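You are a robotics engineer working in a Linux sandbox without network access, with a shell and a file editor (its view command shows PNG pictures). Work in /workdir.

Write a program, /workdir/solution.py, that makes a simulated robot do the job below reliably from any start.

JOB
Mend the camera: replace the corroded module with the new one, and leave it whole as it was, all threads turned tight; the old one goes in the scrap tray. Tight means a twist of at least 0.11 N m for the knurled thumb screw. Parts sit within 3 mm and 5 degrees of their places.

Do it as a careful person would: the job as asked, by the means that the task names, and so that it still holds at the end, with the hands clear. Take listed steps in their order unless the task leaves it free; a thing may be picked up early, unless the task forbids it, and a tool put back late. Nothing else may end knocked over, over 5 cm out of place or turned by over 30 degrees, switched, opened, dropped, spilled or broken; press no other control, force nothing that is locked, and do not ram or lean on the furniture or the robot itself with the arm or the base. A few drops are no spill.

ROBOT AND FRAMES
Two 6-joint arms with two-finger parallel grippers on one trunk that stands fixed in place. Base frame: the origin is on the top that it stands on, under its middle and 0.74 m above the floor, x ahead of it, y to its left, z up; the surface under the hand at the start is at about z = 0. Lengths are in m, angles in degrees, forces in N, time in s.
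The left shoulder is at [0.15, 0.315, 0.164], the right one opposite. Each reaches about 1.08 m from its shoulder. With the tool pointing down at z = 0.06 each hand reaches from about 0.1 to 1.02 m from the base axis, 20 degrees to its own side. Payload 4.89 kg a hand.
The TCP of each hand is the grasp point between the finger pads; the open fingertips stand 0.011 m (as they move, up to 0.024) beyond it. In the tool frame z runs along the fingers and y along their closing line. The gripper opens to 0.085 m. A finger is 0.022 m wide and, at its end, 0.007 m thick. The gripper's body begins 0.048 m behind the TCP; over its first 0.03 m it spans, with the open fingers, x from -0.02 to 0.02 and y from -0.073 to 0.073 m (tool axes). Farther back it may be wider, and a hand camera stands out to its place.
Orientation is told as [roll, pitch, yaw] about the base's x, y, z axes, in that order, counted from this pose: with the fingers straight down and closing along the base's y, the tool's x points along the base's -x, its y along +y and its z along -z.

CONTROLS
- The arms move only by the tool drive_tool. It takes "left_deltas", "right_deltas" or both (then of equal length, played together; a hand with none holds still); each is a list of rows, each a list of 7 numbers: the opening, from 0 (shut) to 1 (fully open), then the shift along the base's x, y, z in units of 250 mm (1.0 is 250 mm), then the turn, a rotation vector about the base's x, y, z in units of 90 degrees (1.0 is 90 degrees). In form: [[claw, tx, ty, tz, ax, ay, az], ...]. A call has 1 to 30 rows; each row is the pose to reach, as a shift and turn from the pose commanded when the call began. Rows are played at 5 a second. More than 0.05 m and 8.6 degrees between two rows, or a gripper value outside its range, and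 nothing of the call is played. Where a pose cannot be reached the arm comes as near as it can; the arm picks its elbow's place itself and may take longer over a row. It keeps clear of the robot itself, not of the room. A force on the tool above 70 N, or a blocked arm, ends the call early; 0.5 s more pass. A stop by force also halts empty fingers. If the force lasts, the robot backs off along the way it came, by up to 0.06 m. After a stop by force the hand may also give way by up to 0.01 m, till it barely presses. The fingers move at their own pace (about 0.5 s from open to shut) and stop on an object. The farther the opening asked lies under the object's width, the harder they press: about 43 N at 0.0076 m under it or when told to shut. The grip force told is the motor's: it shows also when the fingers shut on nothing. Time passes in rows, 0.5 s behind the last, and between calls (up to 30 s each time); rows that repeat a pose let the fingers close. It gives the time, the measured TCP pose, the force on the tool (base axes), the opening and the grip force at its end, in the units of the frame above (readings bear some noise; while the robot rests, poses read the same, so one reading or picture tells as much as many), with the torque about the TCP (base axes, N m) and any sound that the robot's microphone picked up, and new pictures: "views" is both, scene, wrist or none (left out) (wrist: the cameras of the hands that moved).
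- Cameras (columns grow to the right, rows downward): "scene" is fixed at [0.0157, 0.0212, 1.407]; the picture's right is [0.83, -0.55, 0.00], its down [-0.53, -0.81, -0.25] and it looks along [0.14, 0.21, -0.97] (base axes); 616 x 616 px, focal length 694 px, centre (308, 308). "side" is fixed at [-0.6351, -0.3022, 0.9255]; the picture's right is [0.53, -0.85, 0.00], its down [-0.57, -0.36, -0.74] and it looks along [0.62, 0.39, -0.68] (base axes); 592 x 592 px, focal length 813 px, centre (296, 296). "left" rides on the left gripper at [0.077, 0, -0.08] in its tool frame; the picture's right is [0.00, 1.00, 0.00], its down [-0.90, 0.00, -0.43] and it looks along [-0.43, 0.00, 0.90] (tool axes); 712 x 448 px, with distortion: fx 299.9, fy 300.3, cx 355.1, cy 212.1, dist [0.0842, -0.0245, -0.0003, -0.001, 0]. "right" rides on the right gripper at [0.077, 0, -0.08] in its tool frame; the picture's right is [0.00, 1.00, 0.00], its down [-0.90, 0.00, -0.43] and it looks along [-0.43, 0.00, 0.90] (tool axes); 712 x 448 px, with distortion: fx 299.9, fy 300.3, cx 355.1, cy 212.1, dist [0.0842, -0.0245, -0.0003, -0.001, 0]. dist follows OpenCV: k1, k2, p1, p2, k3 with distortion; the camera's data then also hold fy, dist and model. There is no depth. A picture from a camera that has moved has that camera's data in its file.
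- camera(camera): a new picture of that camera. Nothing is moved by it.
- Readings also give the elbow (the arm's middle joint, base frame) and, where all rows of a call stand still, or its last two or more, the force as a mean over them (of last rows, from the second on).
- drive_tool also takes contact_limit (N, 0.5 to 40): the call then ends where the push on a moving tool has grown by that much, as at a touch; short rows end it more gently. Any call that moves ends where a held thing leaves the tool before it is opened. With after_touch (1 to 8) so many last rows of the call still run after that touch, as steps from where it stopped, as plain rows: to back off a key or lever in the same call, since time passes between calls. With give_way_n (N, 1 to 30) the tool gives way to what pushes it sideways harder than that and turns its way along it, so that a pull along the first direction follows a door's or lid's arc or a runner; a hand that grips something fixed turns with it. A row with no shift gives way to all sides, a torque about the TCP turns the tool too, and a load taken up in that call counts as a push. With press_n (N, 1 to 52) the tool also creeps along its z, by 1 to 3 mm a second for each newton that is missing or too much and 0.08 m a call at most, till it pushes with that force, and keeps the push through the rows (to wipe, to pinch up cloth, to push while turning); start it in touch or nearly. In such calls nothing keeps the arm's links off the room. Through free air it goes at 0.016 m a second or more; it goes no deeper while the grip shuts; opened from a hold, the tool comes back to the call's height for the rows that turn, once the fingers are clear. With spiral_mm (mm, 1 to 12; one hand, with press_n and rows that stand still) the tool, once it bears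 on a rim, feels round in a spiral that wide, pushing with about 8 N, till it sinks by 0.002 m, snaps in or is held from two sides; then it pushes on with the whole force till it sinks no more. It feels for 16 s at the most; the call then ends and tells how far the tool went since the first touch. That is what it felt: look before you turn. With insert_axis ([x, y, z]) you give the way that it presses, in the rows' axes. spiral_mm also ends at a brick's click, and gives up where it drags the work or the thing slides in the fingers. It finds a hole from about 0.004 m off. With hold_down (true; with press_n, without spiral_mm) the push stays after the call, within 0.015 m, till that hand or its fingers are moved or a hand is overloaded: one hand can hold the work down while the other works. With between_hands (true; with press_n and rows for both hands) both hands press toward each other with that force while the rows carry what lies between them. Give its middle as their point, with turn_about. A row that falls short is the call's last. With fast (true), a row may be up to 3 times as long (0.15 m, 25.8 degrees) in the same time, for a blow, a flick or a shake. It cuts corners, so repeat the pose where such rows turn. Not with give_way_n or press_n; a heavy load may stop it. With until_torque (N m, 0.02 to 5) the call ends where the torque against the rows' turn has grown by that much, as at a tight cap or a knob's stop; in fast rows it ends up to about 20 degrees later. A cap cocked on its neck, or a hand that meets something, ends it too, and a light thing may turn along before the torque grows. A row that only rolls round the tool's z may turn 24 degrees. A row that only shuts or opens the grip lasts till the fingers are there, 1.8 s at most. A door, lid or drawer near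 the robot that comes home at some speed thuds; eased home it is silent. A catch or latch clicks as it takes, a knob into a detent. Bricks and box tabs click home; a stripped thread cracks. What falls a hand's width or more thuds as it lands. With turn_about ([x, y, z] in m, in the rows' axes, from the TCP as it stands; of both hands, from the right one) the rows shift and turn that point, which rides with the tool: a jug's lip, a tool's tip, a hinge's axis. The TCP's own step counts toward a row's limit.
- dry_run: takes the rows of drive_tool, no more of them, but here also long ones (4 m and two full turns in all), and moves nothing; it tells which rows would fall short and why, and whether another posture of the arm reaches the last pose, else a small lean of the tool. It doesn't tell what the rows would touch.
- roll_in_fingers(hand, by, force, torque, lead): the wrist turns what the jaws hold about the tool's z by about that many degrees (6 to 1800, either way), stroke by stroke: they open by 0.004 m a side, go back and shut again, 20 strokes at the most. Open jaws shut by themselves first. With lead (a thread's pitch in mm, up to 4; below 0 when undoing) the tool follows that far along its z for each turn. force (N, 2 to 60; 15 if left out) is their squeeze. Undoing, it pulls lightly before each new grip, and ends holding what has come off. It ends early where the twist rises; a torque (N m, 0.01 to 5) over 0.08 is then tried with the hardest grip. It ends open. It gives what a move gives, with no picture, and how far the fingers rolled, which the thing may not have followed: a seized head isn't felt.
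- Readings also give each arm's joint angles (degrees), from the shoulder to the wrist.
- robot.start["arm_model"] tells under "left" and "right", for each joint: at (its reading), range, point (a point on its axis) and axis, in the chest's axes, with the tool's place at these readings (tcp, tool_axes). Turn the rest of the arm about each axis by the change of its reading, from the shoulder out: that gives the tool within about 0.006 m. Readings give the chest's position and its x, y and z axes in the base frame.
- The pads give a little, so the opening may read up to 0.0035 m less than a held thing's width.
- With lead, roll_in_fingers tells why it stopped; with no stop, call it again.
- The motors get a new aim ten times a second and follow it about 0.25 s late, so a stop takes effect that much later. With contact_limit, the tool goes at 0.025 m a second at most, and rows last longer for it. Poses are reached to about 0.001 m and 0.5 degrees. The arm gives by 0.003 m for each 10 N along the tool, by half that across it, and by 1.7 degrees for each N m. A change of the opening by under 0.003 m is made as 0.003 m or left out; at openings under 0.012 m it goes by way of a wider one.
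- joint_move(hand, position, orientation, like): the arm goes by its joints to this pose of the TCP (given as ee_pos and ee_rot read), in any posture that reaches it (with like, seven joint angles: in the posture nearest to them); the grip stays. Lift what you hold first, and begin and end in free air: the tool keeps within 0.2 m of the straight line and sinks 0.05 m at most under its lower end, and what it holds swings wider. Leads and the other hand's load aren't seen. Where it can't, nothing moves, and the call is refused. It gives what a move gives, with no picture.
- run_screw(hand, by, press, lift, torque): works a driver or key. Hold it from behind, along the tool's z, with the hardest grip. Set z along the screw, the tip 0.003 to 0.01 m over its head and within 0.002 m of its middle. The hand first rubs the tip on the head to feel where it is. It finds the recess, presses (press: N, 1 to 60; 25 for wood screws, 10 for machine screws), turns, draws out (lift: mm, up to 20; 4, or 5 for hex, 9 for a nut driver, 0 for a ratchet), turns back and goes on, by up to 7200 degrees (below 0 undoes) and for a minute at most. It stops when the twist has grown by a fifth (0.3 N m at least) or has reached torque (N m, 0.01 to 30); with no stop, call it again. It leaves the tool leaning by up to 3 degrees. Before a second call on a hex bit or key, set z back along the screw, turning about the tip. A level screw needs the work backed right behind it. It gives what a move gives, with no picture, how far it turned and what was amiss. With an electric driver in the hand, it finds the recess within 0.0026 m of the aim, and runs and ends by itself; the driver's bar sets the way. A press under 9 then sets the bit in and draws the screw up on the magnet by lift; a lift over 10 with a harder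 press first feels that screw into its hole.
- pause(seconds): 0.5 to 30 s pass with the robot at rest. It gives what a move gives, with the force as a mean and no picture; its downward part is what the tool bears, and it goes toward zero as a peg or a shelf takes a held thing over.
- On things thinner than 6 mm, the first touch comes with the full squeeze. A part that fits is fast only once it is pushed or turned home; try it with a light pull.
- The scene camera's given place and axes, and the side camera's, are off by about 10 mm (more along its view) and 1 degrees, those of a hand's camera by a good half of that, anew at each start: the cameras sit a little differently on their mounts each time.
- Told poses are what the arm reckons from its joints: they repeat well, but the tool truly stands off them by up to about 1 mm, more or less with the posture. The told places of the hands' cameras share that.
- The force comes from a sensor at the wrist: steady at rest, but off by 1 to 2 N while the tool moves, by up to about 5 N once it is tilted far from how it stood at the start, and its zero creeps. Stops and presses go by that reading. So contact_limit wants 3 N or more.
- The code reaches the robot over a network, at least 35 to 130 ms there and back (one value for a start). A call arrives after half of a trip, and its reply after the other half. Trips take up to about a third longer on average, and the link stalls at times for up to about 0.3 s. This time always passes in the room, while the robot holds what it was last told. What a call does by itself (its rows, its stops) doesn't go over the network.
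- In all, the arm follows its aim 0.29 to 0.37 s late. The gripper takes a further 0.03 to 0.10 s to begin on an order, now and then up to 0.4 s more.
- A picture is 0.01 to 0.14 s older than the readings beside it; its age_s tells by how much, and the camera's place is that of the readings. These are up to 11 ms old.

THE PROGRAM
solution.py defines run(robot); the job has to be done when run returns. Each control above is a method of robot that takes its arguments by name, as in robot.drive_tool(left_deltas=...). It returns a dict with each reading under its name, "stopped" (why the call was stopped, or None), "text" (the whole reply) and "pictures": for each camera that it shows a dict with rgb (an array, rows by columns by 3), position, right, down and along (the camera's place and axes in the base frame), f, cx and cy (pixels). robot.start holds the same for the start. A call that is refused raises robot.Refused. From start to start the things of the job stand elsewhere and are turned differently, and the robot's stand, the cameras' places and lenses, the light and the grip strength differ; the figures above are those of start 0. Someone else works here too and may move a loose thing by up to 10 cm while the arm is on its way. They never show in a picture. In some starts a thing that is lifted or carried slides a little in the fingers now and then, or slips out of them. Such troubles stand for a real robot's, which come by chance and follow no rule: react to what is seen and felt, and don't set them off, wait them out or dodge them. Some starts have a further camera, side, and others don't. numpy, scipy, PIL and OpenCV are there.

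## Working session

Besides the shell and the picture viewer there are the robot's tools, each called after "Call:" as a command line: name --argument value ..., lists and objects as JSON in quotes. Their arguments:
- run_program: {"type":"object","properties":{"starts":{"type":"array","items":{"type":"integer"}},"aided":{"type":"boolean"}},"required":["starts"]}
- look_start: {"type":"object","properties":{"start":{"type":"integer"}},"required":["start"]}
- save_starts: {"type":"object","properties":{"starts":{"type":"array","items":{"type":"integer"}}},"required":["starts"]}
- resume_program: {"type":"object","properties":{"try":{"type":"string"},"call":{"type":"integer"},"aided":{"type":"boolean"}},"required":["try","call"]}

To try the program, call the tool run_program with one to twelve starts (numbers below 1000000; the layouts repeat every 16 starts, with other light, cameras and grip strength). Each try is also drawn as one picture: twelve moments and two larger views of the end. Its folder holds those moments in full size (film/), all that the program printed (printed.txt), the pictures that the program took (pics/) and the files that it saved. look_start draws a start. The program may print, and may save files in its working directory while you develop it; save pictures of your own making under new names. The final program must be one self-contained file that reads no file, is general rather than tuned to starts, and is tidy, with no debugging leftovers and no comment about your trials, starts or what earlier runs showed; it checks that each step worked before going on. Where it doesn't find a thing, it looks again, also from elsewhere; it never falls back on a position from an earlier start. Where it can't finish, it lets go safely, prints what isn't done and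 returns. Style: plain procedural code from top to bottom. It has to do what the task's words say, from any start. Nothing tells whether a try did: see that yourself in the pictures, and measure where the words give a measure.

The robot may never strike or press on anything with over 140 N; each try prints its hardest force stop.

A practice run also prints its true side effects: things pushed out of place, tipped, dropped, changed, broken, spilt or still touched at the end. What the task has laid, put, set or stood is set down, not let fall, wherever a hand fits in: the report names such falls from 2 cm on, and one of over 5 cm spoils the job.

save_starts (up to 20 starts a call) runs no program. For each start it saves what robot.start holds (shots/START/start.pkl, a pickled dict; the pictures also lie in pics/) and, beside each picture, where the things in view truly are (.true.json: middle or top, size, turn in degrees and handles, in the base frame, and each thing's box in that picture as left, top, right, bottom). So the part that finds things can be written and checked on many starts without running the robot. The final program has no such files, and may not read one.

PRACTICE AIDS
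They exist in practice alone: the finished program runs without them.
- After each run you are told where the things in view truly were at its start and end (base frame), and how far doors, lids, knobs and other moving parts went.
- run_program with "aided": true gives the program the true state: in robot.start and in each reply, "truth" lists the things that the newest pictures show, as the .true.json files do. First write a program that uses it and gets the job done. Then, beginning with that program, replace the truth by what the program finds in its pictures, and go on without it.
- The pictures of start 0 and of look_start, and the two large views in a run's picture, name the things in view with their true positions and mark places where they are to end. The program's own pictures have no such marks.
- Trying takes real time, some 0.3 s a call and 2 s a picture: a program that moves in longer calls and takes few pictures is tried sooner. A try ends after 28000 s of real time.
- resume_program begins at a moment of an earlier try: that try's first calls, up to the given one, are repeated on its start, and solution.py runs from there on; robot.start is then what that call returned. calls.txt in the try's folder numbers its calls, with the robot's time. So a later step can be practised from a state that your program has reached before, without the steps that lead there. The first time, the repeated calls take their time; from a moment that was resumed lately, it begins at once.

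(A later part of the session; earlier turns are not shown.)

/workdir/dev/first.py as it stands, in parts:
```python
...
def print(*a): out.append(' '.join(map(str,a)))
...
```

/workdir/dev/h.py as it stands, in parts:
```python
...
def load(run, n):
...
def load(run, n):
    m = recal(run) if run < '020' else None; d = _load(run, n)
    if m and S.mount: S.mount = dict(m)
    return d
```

View /workdir/runs/062_start230/film.png

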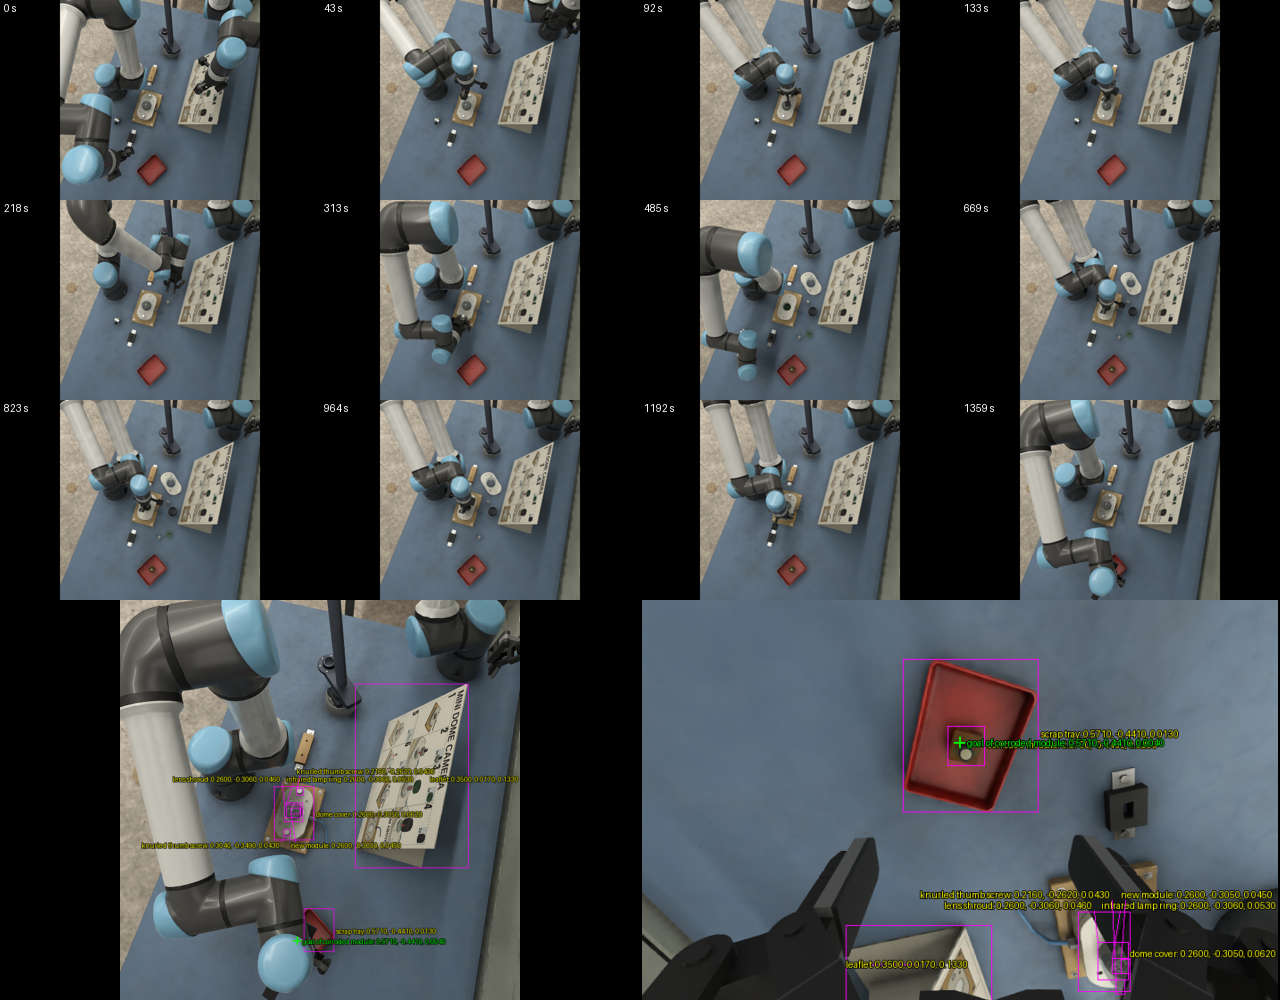

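```bash
cd /workdir && cmp solution.py bak/solution_062.py && echo same; cat dev/harness.py; sed -n '225,500p' runs/062_start230/calls.txt | awk '{printf "%s:%s:%s ", $1,$2,substr($4,1,1)}'; echo; grep -n "^def " solution.py | sed -n '60,200p' | tr '\n' ' '
```

```text
same


# ======== practice harness (never part of the final file)
import pickle as _pk, time as _tm, traceback as _tb
_DROPS = {}
_H = SimpleNamespace(held=None, when=None, drops=0, step_drops=0, n=0, truth={}, all=[], calls=0, log=open('log.txt', 'w'))
import builtins as _b
def print(*a, **k):
    _b.print(*a, file=_H.log, flush=True)
    if a and isinstance(a[0], str) and a[0].startswith(('Mishap', 'Stopped', 'The ', 'Looking')): _b.print(*a)
def _fmt(T):
    return '%s z(%s) y%.1f' % (np.round(T[:3, 3] * 1000, 1), np.round(T[:3, 2], 3), yaw_of(T))
class _Proxy:
    def __init__(s, r): s.r = r; s.start = r.start; s.Refused = r.Refused
    def camera(s, camera):
        r = s.r.camera(camera=camera); _H.n += 1; _H.calls += 1
        _H.truth = {}; _H.all = r.get('truth') or []
        for t in r.get('truth') or []: _H.truth.setdefault(t['name'], t)
        st = {k: v for k, v in vars(S).items() if k not in ('robot', 'first_views', 'reply', 'held')}
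        st['held'] = dict(vars(S.held)) if S.held else None
        st['reply'] = {k: v for k, v in S.reply.items() if k not in ('pictures', 'truth')}
        who = [f.name for f in _tb.extract_stack() if f.name not in ('wrap', '<lambda>')][-6:-2]
        _pk.dump(dict(pic=r['pictures'][camera], cam=camera, S=st, truth=r.get('truth'), who=who), open('v%03d.pkl' % _H.n, 'wb'))
        print('  c%d pic v%03d' % (_H.calls, _H.n), camera, who[-2:])
        return r
    def drive_tool(s, **k):
        h = S.hand; names = [f.name for f in _tb.extract_stack()]
        if S.held is not None and S.held is not _H.held:
            _H.held = S.held; _H.when = _H.rng.choice(['lift', 'go', 'lower'], p=[.35, .4, .25]) if _H.rng.random() < _DROPS.get(S.held.name, 0) and _H.drops < _DROPS.get('most', 4) and _H.step_drops < 1 else None
        stage = 'lift' if names[-5:-3] == ['pick', 'straight'] else 'go' if 'carry_to' in names else 'lower' if 'lower' in names else None
        if S.held is not None and _H.when and stage == _H.when:
            rows = k[h + '_deltas']; at = int(_H.rng.integers(max(len(rows) - 1, 1))); grip = rows[0][0]; _H.when = None; _H.drops += 1; _H.step_drops += 1
            k[h + '_deltas'] = [list(x) if i < at else [min((S.held.width + 0.007) / OPEN, 1)] + list(x[1:]) for i, x in enumerate(rows[:at + 2])]
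            s.r.drive_tool(**k); _H.calls += 1
            r = s.r.drive_tool(**{h + '_deltas': [[grip, 0, 0, 0, 0, 0, 0]] * 2}); r = dict(r); r['stopped'] = 'emulated'
            _b.print('  DROP', S.held.name, stage); print('  DROP', S.held.name, stage, at, len(rows), 'board xyz', np.round((inv(S.things['board']) @ pose(r[h + '_ee_pos']))[:3, 3] * 1000))
        else: r = s.r.drive_tool(**k)
        _H.calls += 1
        std = ('t:', 'left_', 'right_', 'chest', 'left joints', 'right joints', 'stops so far')
        ex = [l.split('; the commanded')[0][:230] for l in r['text'].split('\n') if not l.startswith(std)]
        who = [f.name for f in _tb.extract_stack() if f.name not in ('play', 'follow', 'drive_tool', 'wrap')][-3:]
        print('   c%d %.0f %s' % (_H.calls, r['t'], h[0]), '>'.join(who), len(k[h + '_deltas']), r[h + '_ee_pos'], r[h + '_ee_rot'], 'F', r[h + '_force'], 'Tz', r[h + '_torque'][2], 'w', r[h + '_gripper_width'], ' | '.join(ex))
        return r
_NAMES = {'cover': ('dome cover', 0.0275), 'shroud': ('lens shroud', 0.018), 'ring': ('infrared lamp ring', 0.005), 'old module': ('corroded module', 0), 'new module': ('new module', 0), 'tray': ('scrap', 0.004), 'leaflet': ('leaflet', 0.133), **{n: ('knurled thumb screw', 0.0005) for n in SCREWS}}
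def _err(name, T):
    t = min([t for t in _H.all if t['name'] == _NAMES[name][0]], key=lambda t: norm(T[:3, 3] - t.get('centre', t.get('top'))), default=None)
    if not t: return 'no truth'
    return 'err %s truth %s yaw %s tilt %s' % (np.round((apply(T, (0, 0, _NAMES[name][1])) - t.get('centre', t.get('top'))) * 1000, 1), t.get('centre'), t['yaw'], t.get('tilt'))
def _watch(name, after):
    f = globals()[name]
    def wrap(*a, **k):
        t = _tm.process_time(); r = f(*a, **k); after(r, a, _tm.process_time() - t); return r
    globals()[name] = wrap
_watch('fitted', lambda r, a, t: print('  FIT', a[0], 'like %.2f' % r[0], _fmt(r[1]), 'moved', np.round(difference(a[2], r[1])[0] * 1000, 1), np.round(difference(a[2], r[1])[1], 1), _err(a[0], r[1])))
_watch('refine', lambda r, a, t: len(a) > 4 and a[4] and print('  CAL', len(a[0]), 'share %.2f' % r[1], _fmt(r[0]), [np.round(x * k, 2) for x, k in zip(difference(np.eye(4), S.mount.get(S.hand, np.eye(4))), (1000, 1))], _err('cover', r[0] @ pose((0, 0, .034))), '%.1fs' % t))
_watch('survey_table', lambda r, a, t: print('  TABLE', '%.1fs' % t, *['\n     %s %s %s' % (n, _fmt(S.things[n]), _err(n, S.things[n])) for n in ('leaflet', 'tray', 'new module') if n in S.things]))
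_watch('plan', lambda r, a, t: print('  PLAN none') if r is None else print('  PLAN', a, r[0], 'lean', r[1].lean, 'w', r[1].width, r[3], 'board xy', np.round((inv(S.things['board']) @ r[2])[:3, 3] * 1000), '%.1fs' % t))
_watch('locate', lambda r, a, t: print('  LOCATE none') if r[1] is None else print('  LOCATE', a[0], 'sure %.2f' % r[0], _fmt(r[1]), 'tilt %.0f' % np.degrees(np.arccos(np.clip(r[1][2, 2], -1, 1))), 'board', np.round((inv(S.things['board']) @ r[1])[:3, 3] * 1000), _err(a[0], r[1]), '%.1fs' % t))
_check_hold = check_hold
def check_hold(view, finely):
    before = held_pose(); _check_hold(view, finely); d = difference(before, held_pose())
    print('  HOLD', S.held.name, finely, 'traced' * bool(S.held.traced), np.round(d[0] * 1000, 1), np.round(d[1], 1), 'was', _err(S.held.name, before).split(' truth')[0], 'now', _err(S.held.name, held_pose()), 'own yaw %.1f' % yaw_of(held_pose()))
_watch('ease_in', lambda r, a, t: print('  EASED %.1f' % (r * 1000)))
_watch('plug_in', lambda r, a, t: print('  PLUGGED %.1f' % (r * 1000)))
_watch('press_cover', lambda r, a, t: print('  PRESSED %.1f' % (1000 * apply(measured(S.hand), (0, 0, fingertips(opening())))[2] - 42)))
_watch('route', lambda r, a, t: t > 1 and print('  ROUTE', len(r), '%.1fs' % t))
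_watch('feel_screw', lambda r, a, t: print('  FELT', _fmt(S.things['board'])))
_watch('swing_round', lambda r, a, t: print('  SWING', r[0], len(r[1])))
_run, _attempt, _job, _begin = run, attempt, job, begin
_H.step = 0
def attempt(action, *a):
    r = _attempt(action, *a); _H.step += 1; _H.step_drops = 0
    st = {k: v for k, v in vars(S).items() if k not in ('robot', 'first_views', 'reply')}
    _pk.dump((st, _H.step, _H.calls, _H.n), open('s%02d.pkl' % _H.step, 'wb')); print('  STEP', _H.step, 'call', _H.calls)
    return r
def job():
    return _job()[_H.step:]
def begin(robot):
    if '_RESUME' not in globals(): return _begin(robot)
    import base64, zlib
    st, _H.step, _H.calls, _H.n = min((_pk.loads(zlib.decompress(base64.b64decode(x))) for x in _RESUME), key=lambda e: sum(norm(e[0]['aim'][h][:3, 3] - robot.start[h + '_ee_pos']) for h in SIDES))
    robot.start.setdefault('pictures', {})
    vars(S).update(_DEFAULTS); vars(S).update(st); S.robot, S.reply = robot, robot.start
_DEFAULTS = {'bad_grips': [], 'snapped': False, 'rocked': False, 'stiff_plug': False, 'traced': {}}
def run(robot):
    _H.rng = np.random.default_rng(int(robot.start['pictures']['scene']['rgb'].sum()) if 'scene' in (robot.start.get('pictures') or {}) else 1)
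    _run(_Proxy(robot))
225:545.0:d 226:545.1:c 227:546.7:d 228:549.2:d 229:550.8:d 230:553.6:d 231:555.4:d 232:558.4:d 233:558.5:c 234:561.4:d 235:563.4:d 236:564.6:d 237:565.9:d 238:567.1:d 239:568.3:d 240:569.6:d 241:570.8:d 242:572.0:d 243:573.2:d 244:574.3:d 245:575.5:d 246:576.7:d 247:577.9:d 248:579.0:d 249:580.2:d 250:581.4:d 251:582.6:d 252:583.9:d 253:585.0:d 254:586.2:d 255:587.4:d 256:588.6:d 257:589.7:d 258:590.9:d 259:592.1:d 260:593.3:d 261:594.5:d 262:595.6:d 263:596.8:d 264:598.0:d 265:599.2:d 266:600.4:d 267:601.8:d 268:603.0:d 269:604.1:d 270:605.3:d 271:606.5:d 272:607.6:d 273:608.8:d 274:610.0:d 275:611.2:d 276:612.3:d 277:613.5:d 278:614.7:d 279:615.9:d 280:617.0:d 281:618.2:d 282:619.6:d 283:620.9:d 284:622.1:d 285:623.3:d 286:624.5:d 287:625.6:d 288:626.8:d 289:628.0:d 290:629.1:d 291:630.4:d 292:631.5:d 293:632.8:d 294:633.9:d 295:635.1:d 296:636.2:d 297:637.6:d 298:638.7:d 299:639.9:d 300:641.1:d 301:642.3:d 302:643.4:d 303:644.6:d 304:645.8:d 305:647.0:d 306:648.1:d 307:649.3:d 308:650.5:d 309:651.7:d 310:652.9:d 311:654.0:d 312:655.3:d 313:656.5:d 314:657.6:d 315:658.8:d 316:660.0:d 317:661.2:d 318:662.4:d 319:663.5:d 320:664.7:d 321:665.9:d 322:667.0:d 323:668.2:d 324:669.5:d 325:670.6:d 326:671.9:d 327:673.1:d 328:674.2:d 329:675.4:d 330:676.6:d 331:677.8:d 332:678.9:d 333:680.1:d 334:681.3:d 335:682.5:d 336:683.6:d 337:684.8:d 338:686.0:d 339:687.1:d 340:688.3:d 341:689.5:d 342:690.7:d 343:691.8:d 344:693.4:d 345:693.5:c 346:698.1:d 347:701.8:d 348:705.1:d 349:706.7:d 350:708.4:d 351:710.0:d 352:711.8:d 353:713.4:d 354:713.5:c 355:715.5:d 356:715.6:c 357:717.2:d 358:719.7:d 359:721.3:d 360:724.1:d 361:725.9:d 362:729.9:d 363:730.0:c 364:732.8:d 365:734.7:d 366:735.9:d 367:737.5:d 368:738.6:d 369:739.9:d 370:741.1:d 371:742.2:d 372:743.4:d 373:744.6:d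 374:745.8:d 375:746.9:d 376:748.1:d 377:749.3:d 378:750.4:d 379:751.6:d 380:752.8:d 381:754.0:d 382:755.2:d 383:756.4:d 384:757.6:d 385:758.9:d 386:760.1:d 387:761.3:d 388:762.5:d 389:763.6:d 390:764.8:d 391:766.0:d 392:767.2:d 393:768.4:d 394:769.5:d 395:770.7:d 396:771.9:d 397:773.3:d 398:774.5:d 399:775.6:d 400:776.9:d 401:778.1:d 402:779.2:d 403:780.4:d 404:781.6:d 405:782.8:d 406:783.9:d 407:785.1:d 408:786.3:d 409:787.4:d 410:788.6:d 411:789.8:d 412:790.9:d 413:792.1:d 414:793.2:d 415:794.6:d 416:795.8:d 417:797.0:d 418:798.1:d 419:799.3:d 420:800.5:d 421:801.6:d 422:802.8:d 423:804.0:d 424:805.2:d 425:806.3:d 426:807.6:d 427:808.8:d 428:810.0:d 429:811.2:d 430:812.5:d 431:813.7:d 432:814.9:d 433:816.0:d 434:817.2:d 435:818.4:d 436:819.5:d 437:820.7:d 438:821.9:d 439:823.3:d 440:824.4:d 441:825.6:d 442:826.8:d 443:828.0:d 444:829.2:d 445:830.5:d 446:831.7:d 447:832.9:d 448:834.0:d 449:835.2:d 450:836.4:d 451:837.6:d 452:838.8:d 453:840.0:d 454:841.1:d 455:842.3:d 456:843.5:d 457:844.7:d 458:845.9:d 459:847.1:d 460:848.4:d 461:849.8:d 462:850.9:d 463:852.2:d 464:853.4:d 465:854.6:d 466:855.7:d 467:856.9:d 468:858.1:d 469:859.3:d 470:860.4:d 471:862.0:d 472:862.1:c 473:865.0:d 474:868.6:d 475:871.7:d 476:873.3:d 477:875.1:d 478:876.7:d 479:878.2:d 480:879.6:d 481:879.8:c 482:881.7:d 483:881.8:c 484:883.4:d 485:885.9:d 486:887.5:d 487:890.3:d 488:892.1:d 489:896.3:d 490:896.4:c 491:899.2:d 492:901.3:d 493:902.5:d 494:903.9:d 495:905.1:d 496:906.2:d 497:907.4:d 498:908.6:d 499:909.7:d 500:910.9:d 
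761:def play(steps, **options): 788:def opening(): 792:def held_pose(): 796:def force(): 800:def set_fingers(width): 804:def follow(poses, width=None, **options): 817:def straight(T, step=0.02, **options): 825:def shift_by(shift, step=0.02, **options): 829:def resync(): 835:def go(T, width=None): 856:def take_over(hand): 866:def perch(hand, heading, turn=0): 870:def draw_in(hand, turn=0): 878:def plan_parking(hand): 894:def turned(T, span=360, step=20): 907:def photo(camera=None): 912:def look_at(point, distance, yaw=None, unlike=()): 934:def move_board(T): 941:def assembly(): 947:def survey_board(): 975:def facing(views, T): 981:def survey_table(views): 998:def board_guesses(): 1011:def find_bench(): 1040:def fitted(name, back, T, step): 1049:def sightings(name, back, least): 1057:def resting(name, T, place, turns): 1068:def levelled(name, T): 1072:def note(name, T): 1081:def sight(name, view): 1098:def lose(name): 1104:def attitudes(name): 1114:def borne(name, T): 1123:def right_way_round(name, backs, solids, T): 1139:def lamp_turn(view, T): 1152:def plug_way_round(backs, solids, T): 1161:def locate(name, views, point): 1181:def examine(name, point): 1201:def search(name): 1220:def unmoved(name, view, distance, angle): 1229:def look_again(name): 1242:def swing_round(point): 1264:def reach_screw(name): 1277:def roll(screw, to, width, rise=0, **options): 1296:def leave_screw(): 1301:def feel_screw(screw): 1318:def undo_screw(name): 1336:def twist(): 1340:def twist_home(screw): 1357:def tighten_screw(name): 1382:def grips(name): 1426:def open_for(width): 1430:def raised(name, T): 1435:def lift_of(name, T): 1441:def steady(name, T): 1446:def way_options(name, start, goals, to_seat): 1475:def seat_goals(name): 1480:def tray_goals(start): 1486:def free_places(name, T, turns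): 1518:def stages(name, rest, goals, to_seat, hands): 1525:def ways(name, where): 1558:def plan(name, where): 1567:def rake_options(name): 1585:def rake(name): 1604:def pick(name, grip): 1637:def check_hold(view, finely): 1667:def carry_to(goals): 1680:def height_over(goal): 1684:def let_go(): 1690:def draw_back(): 1694:def lower(goal, free_above): 1701:def set_down(goal): 1715:def ease_in(goal, free_above, idle): 1730:def plug_in(goal, idle): 1742:def is_fast(idle): 1755:def press_cover(): 1764:def work_in(goal, idle): 1784:def put_in(goal): 1803:def in_tray(): 1809:def shift_part(name, grip, goal, target): 1837:def bring(name, where): 1872:def fit_shroud(): 1884:def recover(): 1911:def begin(robot): 1938:def attempt(action, *arguments): 1950:def job(): 1964:def run(robot): 
```

```bash
cd /workdir && sed -n '1604,1636p;1667,1974p' solution.py
```

```text
def pick(name, grip):
    """Take a part from the pose above it, and lift it."""
    start, from_seat = S.things[name], seated(name)
    tool, plugged = start @ grip.tool, name in MODULES and from_seat
    traced = name in ROUND_GRIPS and (from_seat or name in S.traced and S.traced[name].hand == S.hand)
    lose(name)
    S.bad_grips.append(tool)
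    straight(backed(tool, 0.022))
    if not straight(tool, 0.003, contact_limit=6) and not close(measured(S.hand), tool, 0.003, 3):
        raise Trouble('the fingers came down on something at the %s' % name)
    set_fingers(max(grip.width - 0.009, 0))
    if abs(opening() - grip.width) > 0.003:
        raise Trouble('the fingers missed the %s' % name)
    S.bad_grips.pop()
    in_tool = inv(measured(S.hand)) @ start
    in_tool[1, 3] = inv(grip.tool)[1, 3]
    if name in MODULES:
        in_tool[:3, :3] = grip.tool[:3, :3].T
    S.held = SimpleNamespace(name=name, hand=S.hand, grip=grip, width=opening(), in_tool=in_tool,
                             from_seat=from_seat, traced=traced)
    if name in SCREWS and from_seat:
        S.undone[name] = THREAD - 360  # till it has proved to be free
    lift, limit = lift_of(name, start), {} if plugged else {'contact_limit': 12}
    if not shift_by((0.026 if plugged else 0.016) * lift / lift[2], 0.002, **limit) or force()[2] < -12:
        straight(tool, 0.004)
        S.held, S.things[name] = None, start
        raise Trouble('the %s is stuck' % name)
    if name in SCREWS:
        S.undone[name] = THREAD
    if not straight(nudged(tool, lift)):
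        raise Trouble('the hand was held up while lifting the %s' % name)


def carry_to(goals):
    """Carry the held part to above the best of these goals (cost, pose). Gives that goal."""
    held = S.held
    grip, load = inv(held.in_tool), carried(held.name, held.in_tool)
    options = [(cost, [(nudged(goal @ grip, 0.005 * UP), held.width + 0.008, ()),
                       (raised(held.name, goal) @ grip, held.width, load)], goal) for cost, goal in goals]
    goal = choose(options, hands=[S.hand])[1]
    if goal is None:
        raise Trouble('there is no room to put down the %s as it is held' % held.name)
    go(raised(held.name, goal) @ grip)
    return goal


def height_over(goal):
    return held_pose()[2, 3] - goal[2, 3]


def let_go():
    held, S.last_seen[S.held.name] = S.held, held_pose()
    S.held = None
    set_fingers(held.width + 0.008)


def draw_back():
    straight(backed(S.aim[S.hand], HOVER))


def lower(goal, free_above):
    """Lower the held part toward the goal till it bears on something. Gives its height over the goal."""
    if height_over(goal) < free_above or shift_by((free_above - height_over(goal)) * UP, 0.005, contact_limit=6):
        shift_by(-(height_over(goal) + 0.008) * UP, 0.002, contact_limit=4)
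    return height_over(goal)


def set_down(goal):
    """Lower the held part onto the table or into the tray, and let go."""
    held, name = S.held, S.held.name
    if lower(goal, 0.018) > 0.018:
        S.bad_places.append(goal[:3, 3])
        raise Trouble('something is in the way under the %s' % name)
    let_go()
    draw_back()
    T = nudged(goal, (S.last_seen[name] - goal)[:3, 3] * (1, 1, 0))
    S.things[name] = levelled(name, T) if name in SCREWS else T
    if held.traced:
        S.traced[name] = held


def ease_in(goal, free_above, idle):
    """Lower the held part as far as it goes with a light push, giving way where it is pushed aside."""
    height = lower(goal, free_above)
    for _ in range(4):
        if height < 0.002:
            break
        aside = (force() - idle) * (1, 1, 0)
        shift_by(aside * min(GIVE, 0.001 / max(norm(aside), 0.1)) * (norm(aside) > 1.5))
        shift_by(-(height + 0.003) * UP, 0.002, contact_limit=8)
        before, height = height, height_over(goal)
        if before - height < 0.0007:
            break
    return height


def plug_in(goal, idle):
    """Push the held module down step by step, giving way sideways, and ease off. Gives its height over the goal."""
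    for _ in range(30):
        load, height = force() - idle, height_over(goal)
        if height < -0.002 or load[2] > (29 if S.snapped else 31 if height > 0.0048 else 50):
            break
        shift_by(load * (1, 1, 0) * GIVE / 3 - 0.0013 * UP)
    height = height_over(goal)
    shift_by(max((force() - idle)[2] - 4, 0) * GIVE * UP)
    return height


def is_fast(idle):
    """Try the held module with a light pull."""
    start = held_pose()
    for _ in range(8):
        pull = (idle - force())[2]
        if height_over(start) > 0.0025:
            break
        if pull > 2.5:
            return True
        shift_by((min(pull + 15, 4) - pull) * GIVE * UP)
    return False


def press_cover():
    """Press the cover home with the open fingertips, and feel that it lies flat on the base."""
    for push in (8, 16):
        shift_by(-0.014 * UP, 0.001, contact_limit=push)
        if apply(measured(S.hand), (0, 0, fingertips(opening())))[2] < SEATS['cover'] + 0.008 + 0.002:
            return
    raise Trouble('the cover does not lie flat on the base')


def work_in(goal, idle):
    """Lower the held part into its seat, trying round about on each ledge that it catches on. True if it is down."""
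    name, ledge = S.held.name, np.inf
    height = ease_in(goal, 0.022 if name in ('ring', *SCREWS) else 0.015, idle)
    while True:
        if name in MODULES and height < 0.0075:
            height = plug_in(goal, idle)
        if height < (0.007 if name in SCREWS else 0.002) or (name in MODULES and S.snapped):
            return True
        if height < ledge - 0.008:
            pecks = list(1.5 * PECKS[:6] if name in MODULES else PECKS if ledge == np.inf else PECKS[:6])
            centre, ledge = S.aim[S.hand], height
        if not pecks:
            return False
        S.rocked |= name == 'shroud' and (height > 0.01 or norm(pecks[0]) > 0.002)
        shift_by(0.003 * UP)
        straight(nudged(centre, pecks.pop(0) + (S.aim[S.hand] - centre)[2, 3] * UP))
        height = ease_in(goal, 0.1, idle)


def put_in(goal):
    """Put the held part into its seat, and let go."""
    name, idle, S.snapped = S.held.name, force(), False
    if not work_in(goal, idle):
        if name in MODULES:  # its plug, which is hard to see, may stand crosswise
            S.held.in_tool = S.held.in_tool @ pose(yaw=90)
        raise Trouble('the %s does not go into its place' % name)
    if name in MODULES and not (S.snapped and is_fast(idle)):
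        S.stiff_plug, S.held.in_tool = True, inv(measured(S.hand)) @ nudged(goal, 0.004 * UP)
        raise Trouble('the plug of the %s is not home' % name)
    if name == 'ring':  # pressing it down sets the module level on its plug
        S.rocked = not follow([nudged(S.aim[S.hand], -depth * UP) for depth in (0.002, 0.004, *[0.006] * 5, 0)])
    let_go()
    if name == 'cover':
        press_cover()
    draw_back()
    S.things[name] = goal


def in_tray():
    """True if the old module lies in the tray."""
    corners = corners_of('old module', inv(S.things['tray']) @ S.things['old module'])
    return (np.abs(corners[:, :2]) < (0.066, 0.051)).all() and corners[:, 2].min() < 0.01


def shift_part(name, grip, goal, target):
    """Take the part from the pose above it, bring it to the goal, and see that it is there."""
    pick(name, grip)
    if target == 'seat' and name == 'cover':
        check_hold(photo(), True)
    carry_to([(0, goal)])
    view, before = photo(), held_pose()
    check_hold(view, target == 'seat' and name in ROUND)
    if target == 'seat' and name == 'ring':
        S.held.in_tool = S.held.in_tool @ pose(yaw=lamp_turn(view, held_pose()))
    if target == 'tray':
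        if not sight('tray', view):
            lose('tray')
            raise Trouble('the tray is not where it was')
        if norm((S.things['tray'] - goal)[:2, 3]) > 0.01:
            goal = carry_to(tray_goals(goal))
    if not close(before, held_pose(), 0.0002, 0.2):
        carry_to([(0, goal)])
    (put_in if target == 'seat' else set_down)(goal)
    back = backdrop(photo(), (name,))
    back.known = ~back.hidden
    like, T = fitted(name, back, S.things[name], 0.002)
    if like < SURE - 0.1 or not close(T, S.things[name], 0.004 if target == 'seat' else 0.01, 15):
        lose(name)
        if not examine(name, T[:3, 3]):
            S.things[name] = S.last_seen[name]


def bring(name, where):
    """Bring a part to its 'seat', into the 'tray' or onto the 'table'."""
    doubted = []
    for _ in range(8):
        if where == 'tray':
            look_again('tray')
        if not seated(name):
            look_again(name)
        if where == 'tray' and in_tray():
            return
        if where == 'seat' and name in SCREWS and seated(name):
            return
        if name in SCREWS and seated(name) and S.undone[name] < THREAD:
            undo_screw(name)
        move = plan(name, where)
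        if move is None:
            rake(name)
            continue
        hand, grip, goal, target = move
        known = hand in S.boards
        take_over(hand)
        if not known:
            continue
        start = S.things[name]
        go(backed(start @ grip.tool, HOVER), open_for(grip.width))
        seen_twice = any(close(start, T, 0.005, 181) for T in doubted)
        if steady(name, start) and not (seated(name) or seen_twice or unmoved(name, photo(), 0.008, 10)):
            doubted.append(start)
            continue
        shift_part(name, grip, goal, target)
        if target == where and (seated(name) if where == 'seat' else where == 'table' or in_tray()):
            return
    raise Trouble('the %s could not be brought to the %s' % (name, where))


def fit_shroud():
    """Fit the shroud. Where that may have rocked the module, take it off again and fit the ring anew."""
    for _ in range(3):
        if S.rocked:
            if seated('shroud'):
                bring('shroud', 'table')
            bring('ring', 'seat')
        bring('shroud', 'seat')
        if not S.rocked:
            return


def recover():
    """After a mishap: lay down what the hand holds, and lift the hand clear."""
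    S.rocked = True
    for _ in range(3):
        try:
            if S.held:
                name, T, S.held.traced = S.held.name, held_pose(), False
                shift_by((raised(name, T) - T)[2, 3] * UP)
                check_hold(photo(), False)
                rests = [T, S.last_seen[name]]
                if name in SCREWS:
                    rests = [pose(pitch=-90) @ pose(yaw=90 - np.degrees(np.arctan2(*S.held.in_tool[1, 1::-1])) + side)
                             for side in (0, 180)]
                goals = [goal for rest in rests
                         for goal in free_places(name, nudged(rest, (T - rest)[:3, 3]), range(0, 360, 30))]
                set_down(carry_to(goals))
        except MISHAPS as trouble:
            print('Mishap:', trouble)
    if S.held:
        name, S.last_seen[S.held.name], S.held = S.held.name, held_pose(), None
        shift_by(-(corners_of(name, S.last_seen[name])[:, 2].min() + 0.01) * UP, 0.004, contact_limit=4)
    set_fingers(min(max(opening() + 0.008, S.width[S.hand]), OPEN))
    shift_by(max(0.15 - S.aim[S.hand][2, 3], 0) * UP)


# ---------------------------------------------------------------- the job

def begin(robot):
    S.robot, S.reply, S.random = robot, robot.start, np.random.default_rng(0)

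    # The arms: where they stand, what they were last told, where they have been and where they wait.
    chest = np.array(S.reply['chest axes']).T
    S.base = {hand: S.reply['chest position'] + chest @ S.reply['arm_model'][hand]['point'][0] for hand in SIDES}
    S.aim, S.width = {hand: measured(hand) for hand in SIDES}, {hand: OPEN for hand in SIDES}
    S.trail, S.parked = {hand: [] for hand in SIDES}, {}
    S.hand, S.held = 'left', None

    # The things: where they are or were last, and by how many degrees each screw is undone.
    S.things, S.last_seen, S.undone = {'stand': np.eye(4)}, {}, {name: 0 for name in SCREWS}

    # The parts that lie just as a hand has brought them from their seats, each with how it was held.
    S.traced = {}

    # What each hand has found out about its camera, and where it saw and felt the board.
    S.mount, S.camera_errs, S.boards, S.felt = {}, {}, {}, {}

    # Where setting down and gripping have gone wrong.
    S.bad_places, S.bad_grips = [], []

    # Whether the plug has been heard to snap in, whether it has proved stiff, and whether the module may be off level.
    S.snapped, S.stiff_plug, S.rocked = False, False, False
    S.first_views = [view_of(picture, camera) for camera, picture in S.reply['pictures'].items()]


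def attempt(action, *arguments):
    """Do a step, with a few more tries after a mishap."""
    S.caution, S.rakes_left, S.dead_ends = 0, 4, {hand: [] for hand in SIDES}
    for _ in range(8):
        try:
            return action(*arguments)
        except MISHAPS as trouble:
            print('Mishap:', trouble)
            recover()
    raise Trouble('a step keeps failing')


def job():
    """The steps, each as its name, a function and that function's arguments."""
    steps = [('find the camera', find_bench)]
    steps += [('find the %s' % name, look_again, name) for name in ('new module', 'tray')]
    steps += [('take off the %s' % name, bring, name, 'table') for name in (*SCREWS, 'cover', 'shroud', 'ring')]
    steps += [('scrap the old module', bring, 'old module', 'tray')]
    steps += [('fit the %s' % name, bring, name, 'seat') for name in ('new module', 'ring')]
    steps += [('fit the shroud', fit_shroud)]
    steps += [('fit the %s' % name, bring, name, 'seat') for name in ('cover', *SCREWS)]
    steps += [('tighten the %s' % name, tighten_screw, name) for name in reversed(SCREWS)]
    steps += [('see that the old module is still in the tray', bring, 'old module', 'tray')]
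    return steps


def run(robot):
    begin(robot)
    steps = job()
    while steps:
        try:
            attempt(*steps[0][1:])
        except MISHAPS as trouble:
            print('Stopped: %s. Not done: %s.' % (trouble, '; '.join(step[0] for step in steps)))
            return
        print('Done:', steps.pop(0)[0])
    print('The camera is mended.')
```

```bash
cd /workdir && sed -n '755,856p' solution.py; sed -n '490,709p' runs/062_start230/calls.txt | awk '{printf "%s:%s:%s ", $1,$2,substr($4,1,1)}'
```

```text
# ---------------------------------------------------------------- moving

STILL, HIGH = (0, 0, 0), 0.41


def play(steps, **options):
    """Drive the working hand by steps (opening, shift, turn). True if it went all the way."""
    hand = S.hand
    rows = [[float(x) for x in (width / OPEN, *np.divide(shift, 0.25), *np.divide(turn, 90))]
            for width, shift, turn in steps]
    try:
        S.reply = S.robot.drive_tool(**{hand + '_deltas': rows}, **options)
    except S.robot.Refused as refusal:
        raise Trouble('a move was refused (%s)' % refusal)
    whole = not S.reply['stopped'] and 'out of reach' not in S.reply['text']
    S.caution = min(S.caution + 0.004 * ('would meet' in S.reply['text']), 0.008)
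    S.width[hand], S.snapped = steps[-1][0], S.snapped or 'snap' in S.reply['text']
    _, shift, turn = steps[-1]
    if whole:
        S.aim[hand] = nudged(S.aim[hand], shift, turn)
    elif "on the row's line" in S.reply['text'] and norm(shift) > 0:
        share = np.clip((measured(hand) - S.aim[hand])[:3, 3] @ shift / norm(shift) ** 2, 0, 1)
        S.aim[hand] = nudged(S.aim[hand], share * shift, share * turn)
    else:
        S.aim[hand] = measured(hand)
    if S.held and opening() < S.held.width - 0.004:
        name, S.last_seen[S.held.name] = S.held.name, held_pose()
        S.held = None
        raise Trouble('the %s slipped out of the fingers' % name)
    return whole


def opening():
    return S.reply[S.hand + '_gripper_width']


def held_pose():
    return measured(S.hand) @ S.held.in_tool


def force():
    return np.array(S.reply[S.hand + '_force'])


def set_fingers(width):
    play([(width, STILL, STILL)] * 3)


def follow(poses, width=None, **options):
    """Drive through these poses, one to a row."""
    width = S.width[S.hand] if width is None else width
    poses = list(poses) + [poses[-1]]
    while poses:
        steps = []
        while poses and len(steps) < 30 and (not steps or norm(steps[-1][2]) < 110):
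            steps.append((width, *difference(S.aim[S.hand], poses.pop(0))))
        if not play(steps, **options):
            return False
    return True


def straight(T, step=0.02, **options):
    """Drive to T in a straight line, by at most this step a row. True if it got there."""
    start = S.aim[S.hand]
    shift, turn = difference(start, T)
    count = int(max(norm(shift) / step, norm(turn) / 6)) + 1
    return follow([nudged(start, shift * k / count, turn * k / count) for k in range(1, count + 1)], **options)


def shift_by(shift, step=0.02, **options):
    return straight(nudged(S.aim[S.hand], shift), step, **options)


def resync():
    """Take out half of what the hand, hanging free, stands off from its aim."""
    shift, turn = difference(S.aim[S.hand], measured(S.hand))
    S.aim[S.hand] = nudged(S.aim[S.hand], shift / 2, turn / 2)


def go(T, width=None):
    """Bring the working hand to T by a clear way."""
    hand = S.hand
    width = S.width[hand] if width is None else width
    end = inverse(hand, T)
    if end is None:
        raise Trouble('a pose is out of the reach of the %s arm' % hand)
    resync()
    load = carried(S.held.name, S.held.in_tool) if S.held else ()
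    stops = route(hand, joints_now(hand), end, S.held.width if S.held else max(width, opening()), load)
    S.trail[hand] += stops
    for start, stop in zip(stops, stops[1:]):
        way, poses = [forward(hand, joints)[0] for joints in between(hand, start, stop)], [S.aim[hand]]
        for this, ahead in zip(way, way[1:] + [None]):
            if ahead is None or not close(poses[-1], ahead, 0.036, 7):
                poses.append(this)
        if not follow(poses[1:], width):
            raise Trouble('the %s arm was held up on its way' % hand)
        resync()


def take_over(hand):
490:896.4:c 491:899.2:d 492:901.3:d 493:902.5:d 494:903.9:d 495:905.1:d 496:906.2:d 497:907.4:d 498:908.6:d 499:909.7:d 500:910.9:d 501:912.1:d 502:913.3:d 503:914.5:d 504:915.6:d 505:916.8:d 506:917.5:d 507:918.6:d 508:919.8:d 509:921.0:d 510:922.1:d 511:923.3:d 512:924.5:d 513:925.6:d 514:926.8:d 515:928.0:d 516:929.2:d 517:930.3:d 518:931.5:d 519:933.5:d 520:935.2:d 521:935.4:c 522:937.9:d 523:938.0:c 524:943.0:d 525:945.1:d 526:945.2:c 527:946.8:d 528:949.3:d 529:951.5:d 530:954.3:d 531:956.1:d 532:958.5:d 533:958.6:c 534:960.6:d 535:964.0:d 536:966.6:d 537:968.2:d 538:970.0:d 539:970.1:c 540:972.8:d 541:972.9:c 542:975.9:d 543:976.0:c 544:977.5:d 545:980.1:d 546:981.6:d 547:984.4:d 548:986.2:d 549:991.8:d 550:991.9:c 551:994.9:d 552:997.7:d 553:999.3:d 554:1000.9:d 555:1001.0:c 556:1003.5:d 557:1003.6:c 558:1006.7:d 559:1006.8:c 560:1008.4:d 561:1011.0:d 562:1012.5:d 563:1015.1:d 564:1016.7:d 565:1018.0:d 566:1019.4:d 567:1020.7:d 568:1020.8:c 569:1026.2:d 570:1028.5:d 571:1028.6:c 572:1033.9:d 573:1038.8:d 574:1041.0:d 575:1041.1:c 576:1050.9:d 577:1051.1:c 578:1052.6:d 579:1055.2:d 580:1056.7:d 581:1059.5:d 582:1061.3:d 583:1061.4:c 584:1064.5:d 585:1064.6:c 586:1067.4:d 587:1070.1:d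 588:1071.7:d 589:1074.2:d 590:1076.0:d 591:1076.1:c 592:1078.4:d 593:1078.5:c 594:1081.4:d 595:1081.5:c 596:1083.0:d 597:1085.6:d 598:1087.2:d 599:1090.0:d 600:1091.7:d 601:1096.2:d 602:1097.9:d 603:1098.0:c 604:1100.3:d 605:1103.7:d 606:1105.3:d 607:1106.9:d 608:1107.2:c 609:1110.3:d 610:1110.4:c 611:1113.8:d 612:1113.9:c 613:1115.3:d 614:1117.9:d 615:1119.5:d 616:1122.1:d 617:1123.8:d 618:1129.1:d 619:1131.1:d 620:1131.2:c 621:1133.4:d 622:1136.7:d 623:1138.3:d 624:1139.9:d 625:1140.0:c 626:1143.8:d 627:1145.2:d 628:1147.5:d 629:1148.9:d 630:1153.7:d 631:1157.6:d 632:1162.4:d 633:1166.4:d 634:1170.8:d 635:1174.7:d 636:1179.5:d 637:1183.5:d 638:1187.8:d 639:1191.8:d 640:1196.3:d 641:1200.3:d 642:1205.1:d 643:1209.1:d 644:1212.3:d 645:1213.9:d 646:1215.3:d 647:1216.7:d 648:1218.1:d 649:1219.7:d 650:1221.1:d 651:1222.4:d 652:1223.8:d 653:1225.2:d 654:1226.5:d 655:1227.9:d 656:1229.3:d 657:1230.6:d 658:1232.2:d 659:1233.8:d 660:1239.7:d 661:1241.1:d 662:1243.5:d 663:1245.8:d 664:1249.0:d 665:1251.8:d 666:1255.3:d 667:1258.1:d 668:1261.8:d 669:1264.6:d 670:1267.7:d 671:1270.5:d 672:1273.7:d 673:1276.5:d 674:1279.6:d 675:1282.4:d 676:1285.2:d 677:1288.0:d 678:1290.8:d 679:1293.9:d 680:1297.2:d 681:1300.0:d 682:1303.1:d 683:1305.9:d 684:1309.1:d 685:1311.9:d 686:1314.6:d 687:1317.4:d 688:1320.2:d 689:1322.9:d 690:1326.9:d 691:1329.7:d 692:1332.6:d 693:1335.2:d 694:1336.5:d 695:1337.9:d 696:1339.3:d 697:1340.8:d 698:1342.2:d 699:1343.6:d 700:1344.9:d 701:1346.3:d 702:1347.7:d 703:1349.0:d 704:1350.6:d 705:1352.2:d 706:1356.5:d 707:1356.7:c 708:1359.0:d 709:1359.1:c 
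```

```bash
cd /workdir && cat > solution.py <<'E'
def run(robot):
    print(robot.start['text'][:1500])
E
```

```text
(no output)
```

Call:
resume_program --try "062_start230" --call 506

```text
start 230: the program ran to its end; ended at 918 s after 0 calls; force stops 1, the hardest at 70 N; side effects: dc module is still touched; picture: runs/063_start230/film.png
truly, at the start (base frame, m): infrared lamp ring middle [0.26, -0.305, 0.053], turned -45.0 degrees; lens shroud middle [0.26, -0.305, 0.046], turned -45.0 degrees; dome cover middle [0.26, -0.305, 0.062], turned -45.0 degrees; new module middle [0.248, -0.494, 0.015], turned -58.0 degrees; knurled thumb screw middle [0.216, -0.262, 0.043], turned -45.0 degrees; knurled thumb screw middle [0.304, -0.349, 0.043], turned -45.0 degrees; corroded module middle [0.26, -0.305, 0.045], turned -45.0 degrees; scrap top [0.571, -0.441, 0.004], turned -77.0 degrees; leaflet middle [0.35, 0.017, 0.133], turned -45.0 degrees; scrap tray middle [0.571, -0.441, 0.013], turned -77.0 degrees
truly, at the end (base frame, m): infrared lamp ring middle [0.454, -0.268, 0.005], turned 0.0 degrees; lens shroud middle [0.354, -0.188, 0.018], turned 45.0 degrees; dome cover middle [0.194, -0.108, 0.028], turned 0.0 degrees; new module middle [0.26, -0.306, 0.045], turned 135.0 degrees; knurled thumb screw middle [0.294, -0.188, 0.008], turned -45.0 degrees; knurled thumb screw middle [0.435, -0.329, 0.008], turned -75.0 degrees; corroded module middle [0.57, -0.44, 0.025], turned -75.0 degrees; scrap top [0.571, -0.441, 0.004], turned -77.0 degrees; leaflet middle [0.35, 0.017, 0.133], turned -45.0 degrees; scrap tray middle [0.571, -0.441, 0.013], turned -77.0 degrees
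t: 917.5
left_ee_pos: [0.3278, 0.1954, 0.4099]
left_ee_rot: [0.2, -0.3, -40.1]
left_force: [-0.1, -0.4, 0.5]
left_torque: [0.07, -0.01, 0.01]
left_gripper_width: 0.0853
left_gripper_force: 0.1
left_joint angles: [17.5, -22.0, 0.0, 98.2, 76.6, 90.0, -22.6]
left_elbow: [-0.0937, 0.4609, 0.558]
right_ee_pos: [0.2601, -0.3062, 0.0725]
right_ee_rot: [0.2, -0.2, -45.3]
right_force: [-0.2, 0.9, 2.2]
right_torque: [-0.15, -0.08, 0.02]
right_gripper_width: 0.0136
right_gripper_force: 36.2
right_joint angles: [-6.0, -37.4, 0.0, 156.0, 118.9, 89.9, 39.3]
right_elbow: [-0.196, -0.3859, 0.5022]
right joints allow a turn about the tool's z of: [130.0, -210.0]
chest position: [-0.0, -0.0002, 0.1639]
chest axes: [[1.0, 0.0, 0.0], [0.0, 1.0, 0.0], [0.0, 0.0, 1.0]]
heard: snap
stops so far: 1, the hardest at 70 N
stopped in row 1 (right hand): the force on the tool passed its limit at 70 N (the readings are from after the stop); the commanded pose is now the measured one
```

```bash
cd /workdir && cp bak/solution_062.py solution.py && wc -l solution.py
```

```text
1974 solution.py
```

```bash
cd /workdir && cmp solution.py bak/solution_062.py && echo restored; ls runs/062_start231/pics | tr '\n' ' '; echo; grep -n "module" solution.py | sed -n '1,30p'
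```

```text
restored
000_left.json 000_left.png 000_right.json 000_right.png 000_scene.json 000_scene.png 000_side.json 000_side.png 008_right.json 008_right.png 012_right.json 012_right.png 016_right.json 016_right.png 019_right.json 019_right.png 022_right.json 022_right.png 024_right.json 024_right.png 027_right.json 027_right.png 031_right.json 031_right.png 033_right.json 033_right.png 100_right.json 100_right.png 106_right.json 106_right.png 149_right.json 149_right.png 154_right.json 154_right.png 163_right.json 163_right.png 169_right.json 169_right.png 177_right.json 177_right.png 183_right.json 183_right.png 192_right.json 192_right.png 197_right.json 197_right.png 199_right.json 199_right.png 208_right.json 208_right.png 213_right.json 213_right.png 216_right.json 216_right.png 218_right.json 218_right.png 227_right.json 227_right.png 232_right.json 232_right.png 234_right.json 234_right.png 236_right.json 236_right.png 244_right.json 244_right.png 266_right.json 266_right.png 268_right.json 268_right.png 270_right.json 270_right.png 277_right.json 277_right.png 284_right.json 284_right.png 286_right.json 286_right.png 288_right.json 288_right.png 295_right.json 295_right.png 301_right.json 301_right.png 303_right.json 303_right.png 305_right.json 305_right.png 311_right.json 311_right.png 313_right.json 313_right.png 320_right.json 320_right.png 322_right.json 322_right.png 324_right.json 324_right.png 332_right.json 332_right.png 338_right.json 338_right.png 340_right.json 340_right.png 343_right.json 343_right.png 352_right.json 352_right.png 357_right.json 357_right.png 442_right.json 442_right.png 444_right.json 444_right.png 
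1:"""Mend the dome camera: open it, scrap the corroded module, plug in the new one, close it up.
105:def module(colour):
132:    'old module': module('rust'),
133:    'new module': module('metal'),
144:MODULES, ROUND = ('old module', 'new module'), ('shroud', 'ring', *SCREWS)
146:SEATS = {'cover': 0.034, 'shroud': 0.028, 'ring': 0.048, 'old module': 0.045, 'new module': 0.045,
982:    """Find the leaflet behind the board, the tray and the new module, as far as these pictures show them."""
992:    for name in ('tray', 'new module'):
1019:        S.things.update({name: seat(name) for name in SEATS if name != 'new module'})
1153:    """A module at T or a quarter turn from it, whichever has its plug where the pictures show cream colour."""
1458:        doubt += 9 * (to_seat and S.stiff_plug and grip.width == 0.030)  # held by its lens, a module can't slide up
1481:    """The old module set on the tray's floor the way it stands or lies now."""
1483:    return [(0, T) for T in resting('old module', start, middle, range(0, 360, 30))]
1493:    shunned += [(S.things[key][:3, 3], reach) for key, reach in (('new module', 0.2), ('tray', 0.15))
1731:    """Push the held module down step by step, giving way sideways, and ease off. Gives its height over the goal."""
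1743:    """Try the held module with a light pull."""
1794:    if name == 'ring':  # pressing it down sets the module level on its plug
1804:    """True if the old module lies in the tray."""
1805:    corners = corners_of('old module', inv(S.things['tray']) @ S.things['old module'])
1873:    """Fit the shroud. Where that may have rocked the module, take it off again and fit the ring anew."""
1933:    # Whether the plug has been heard to snap in, whether it has proved stiff, and whether the module may be off level.
1953:    steps += [('find the %s' % name, look_again, name) for name in ('new module', 'tray')]
1955:    steps += [('scrap the old module', bring, 'old module', 'tray')]
1956:    steps += [('fit the %s' % name, bring, name, 'seat') for name in ('new module', 'ring')]
1960:    steps += [('see that the old module is still in the tray', bring, 'old module', 'tray')]
```

```bash
cd /workdir && python3 - <<'E'
import cv2, numpy as np, json
def crop(run, n, P, half=70):
    im = cv2.imread(f'runs/{run}/pics/{n}_right.png'); c = json.load(open(f'runs/{run}/pics/{n}_right.json'))
    d = np.array(P) - c['position']; z = d @ c['along']; x, y = d @ c['right'] / z, d @ c['down'] / z
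    u, v = int(c['cx'] + c['f'] * x), int(c['cy'] + c['f'] * y)
    im = cv2.copyMakeBorder(im, 200, 200, 200, 200, cv2.BORDER_CONSTANT)
    u = int(np.clip(u, -100, 800)); v = int(np.clip(v, -100, 540))
    t = cv2.resize(im[v + 200 - half:v + 200 + half, u + 200 - half:u + 200 + half], (380, 380), interpolation=cv2.INTER_CUBIC)
    t = np.clip(255 * (t / 255.) ** 0.7, 0, 255).astype(np.uint8)
    cv2.putText(t, f'{run[-3:]} {n}', (5, 20), 0, 0.6, (0, 255, 255), 2)
    return t
seat = (0.225, -0.27, 0.045)
r = '062_start231'
rows = [[crop(r, n, seat) for n in ('169', '199', '213', '266')],
        [crop(r, n, seat) for n in ('284', '301', '234', '244')]]
import os
r = '062_start233'
print(sorted(x[:3] for x in os.listdir(f'runs/{r}/pics') if x.endswith('right.png')))
cv2.imwrite('/tmp/o.png', np.vstack([np.hstack(x) for x in rows]))
E
```

```text
['000', '008', '012', '016', '019', '022', '024', '027', '031', '033', '103', '108', '154', '159', '168', '174', '183', '188', '197', '202', '206', '214', '220', '222', '224', '234', '239', '241', '243', '246', '249', '251', '254', '262', '286', '288', '290', '298', '306', '308', '310', '318', '323', '325', '327', '333', '336', '342', '344', '346', '353', '361', '363', '365', '375', '380', '461', '464']
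```

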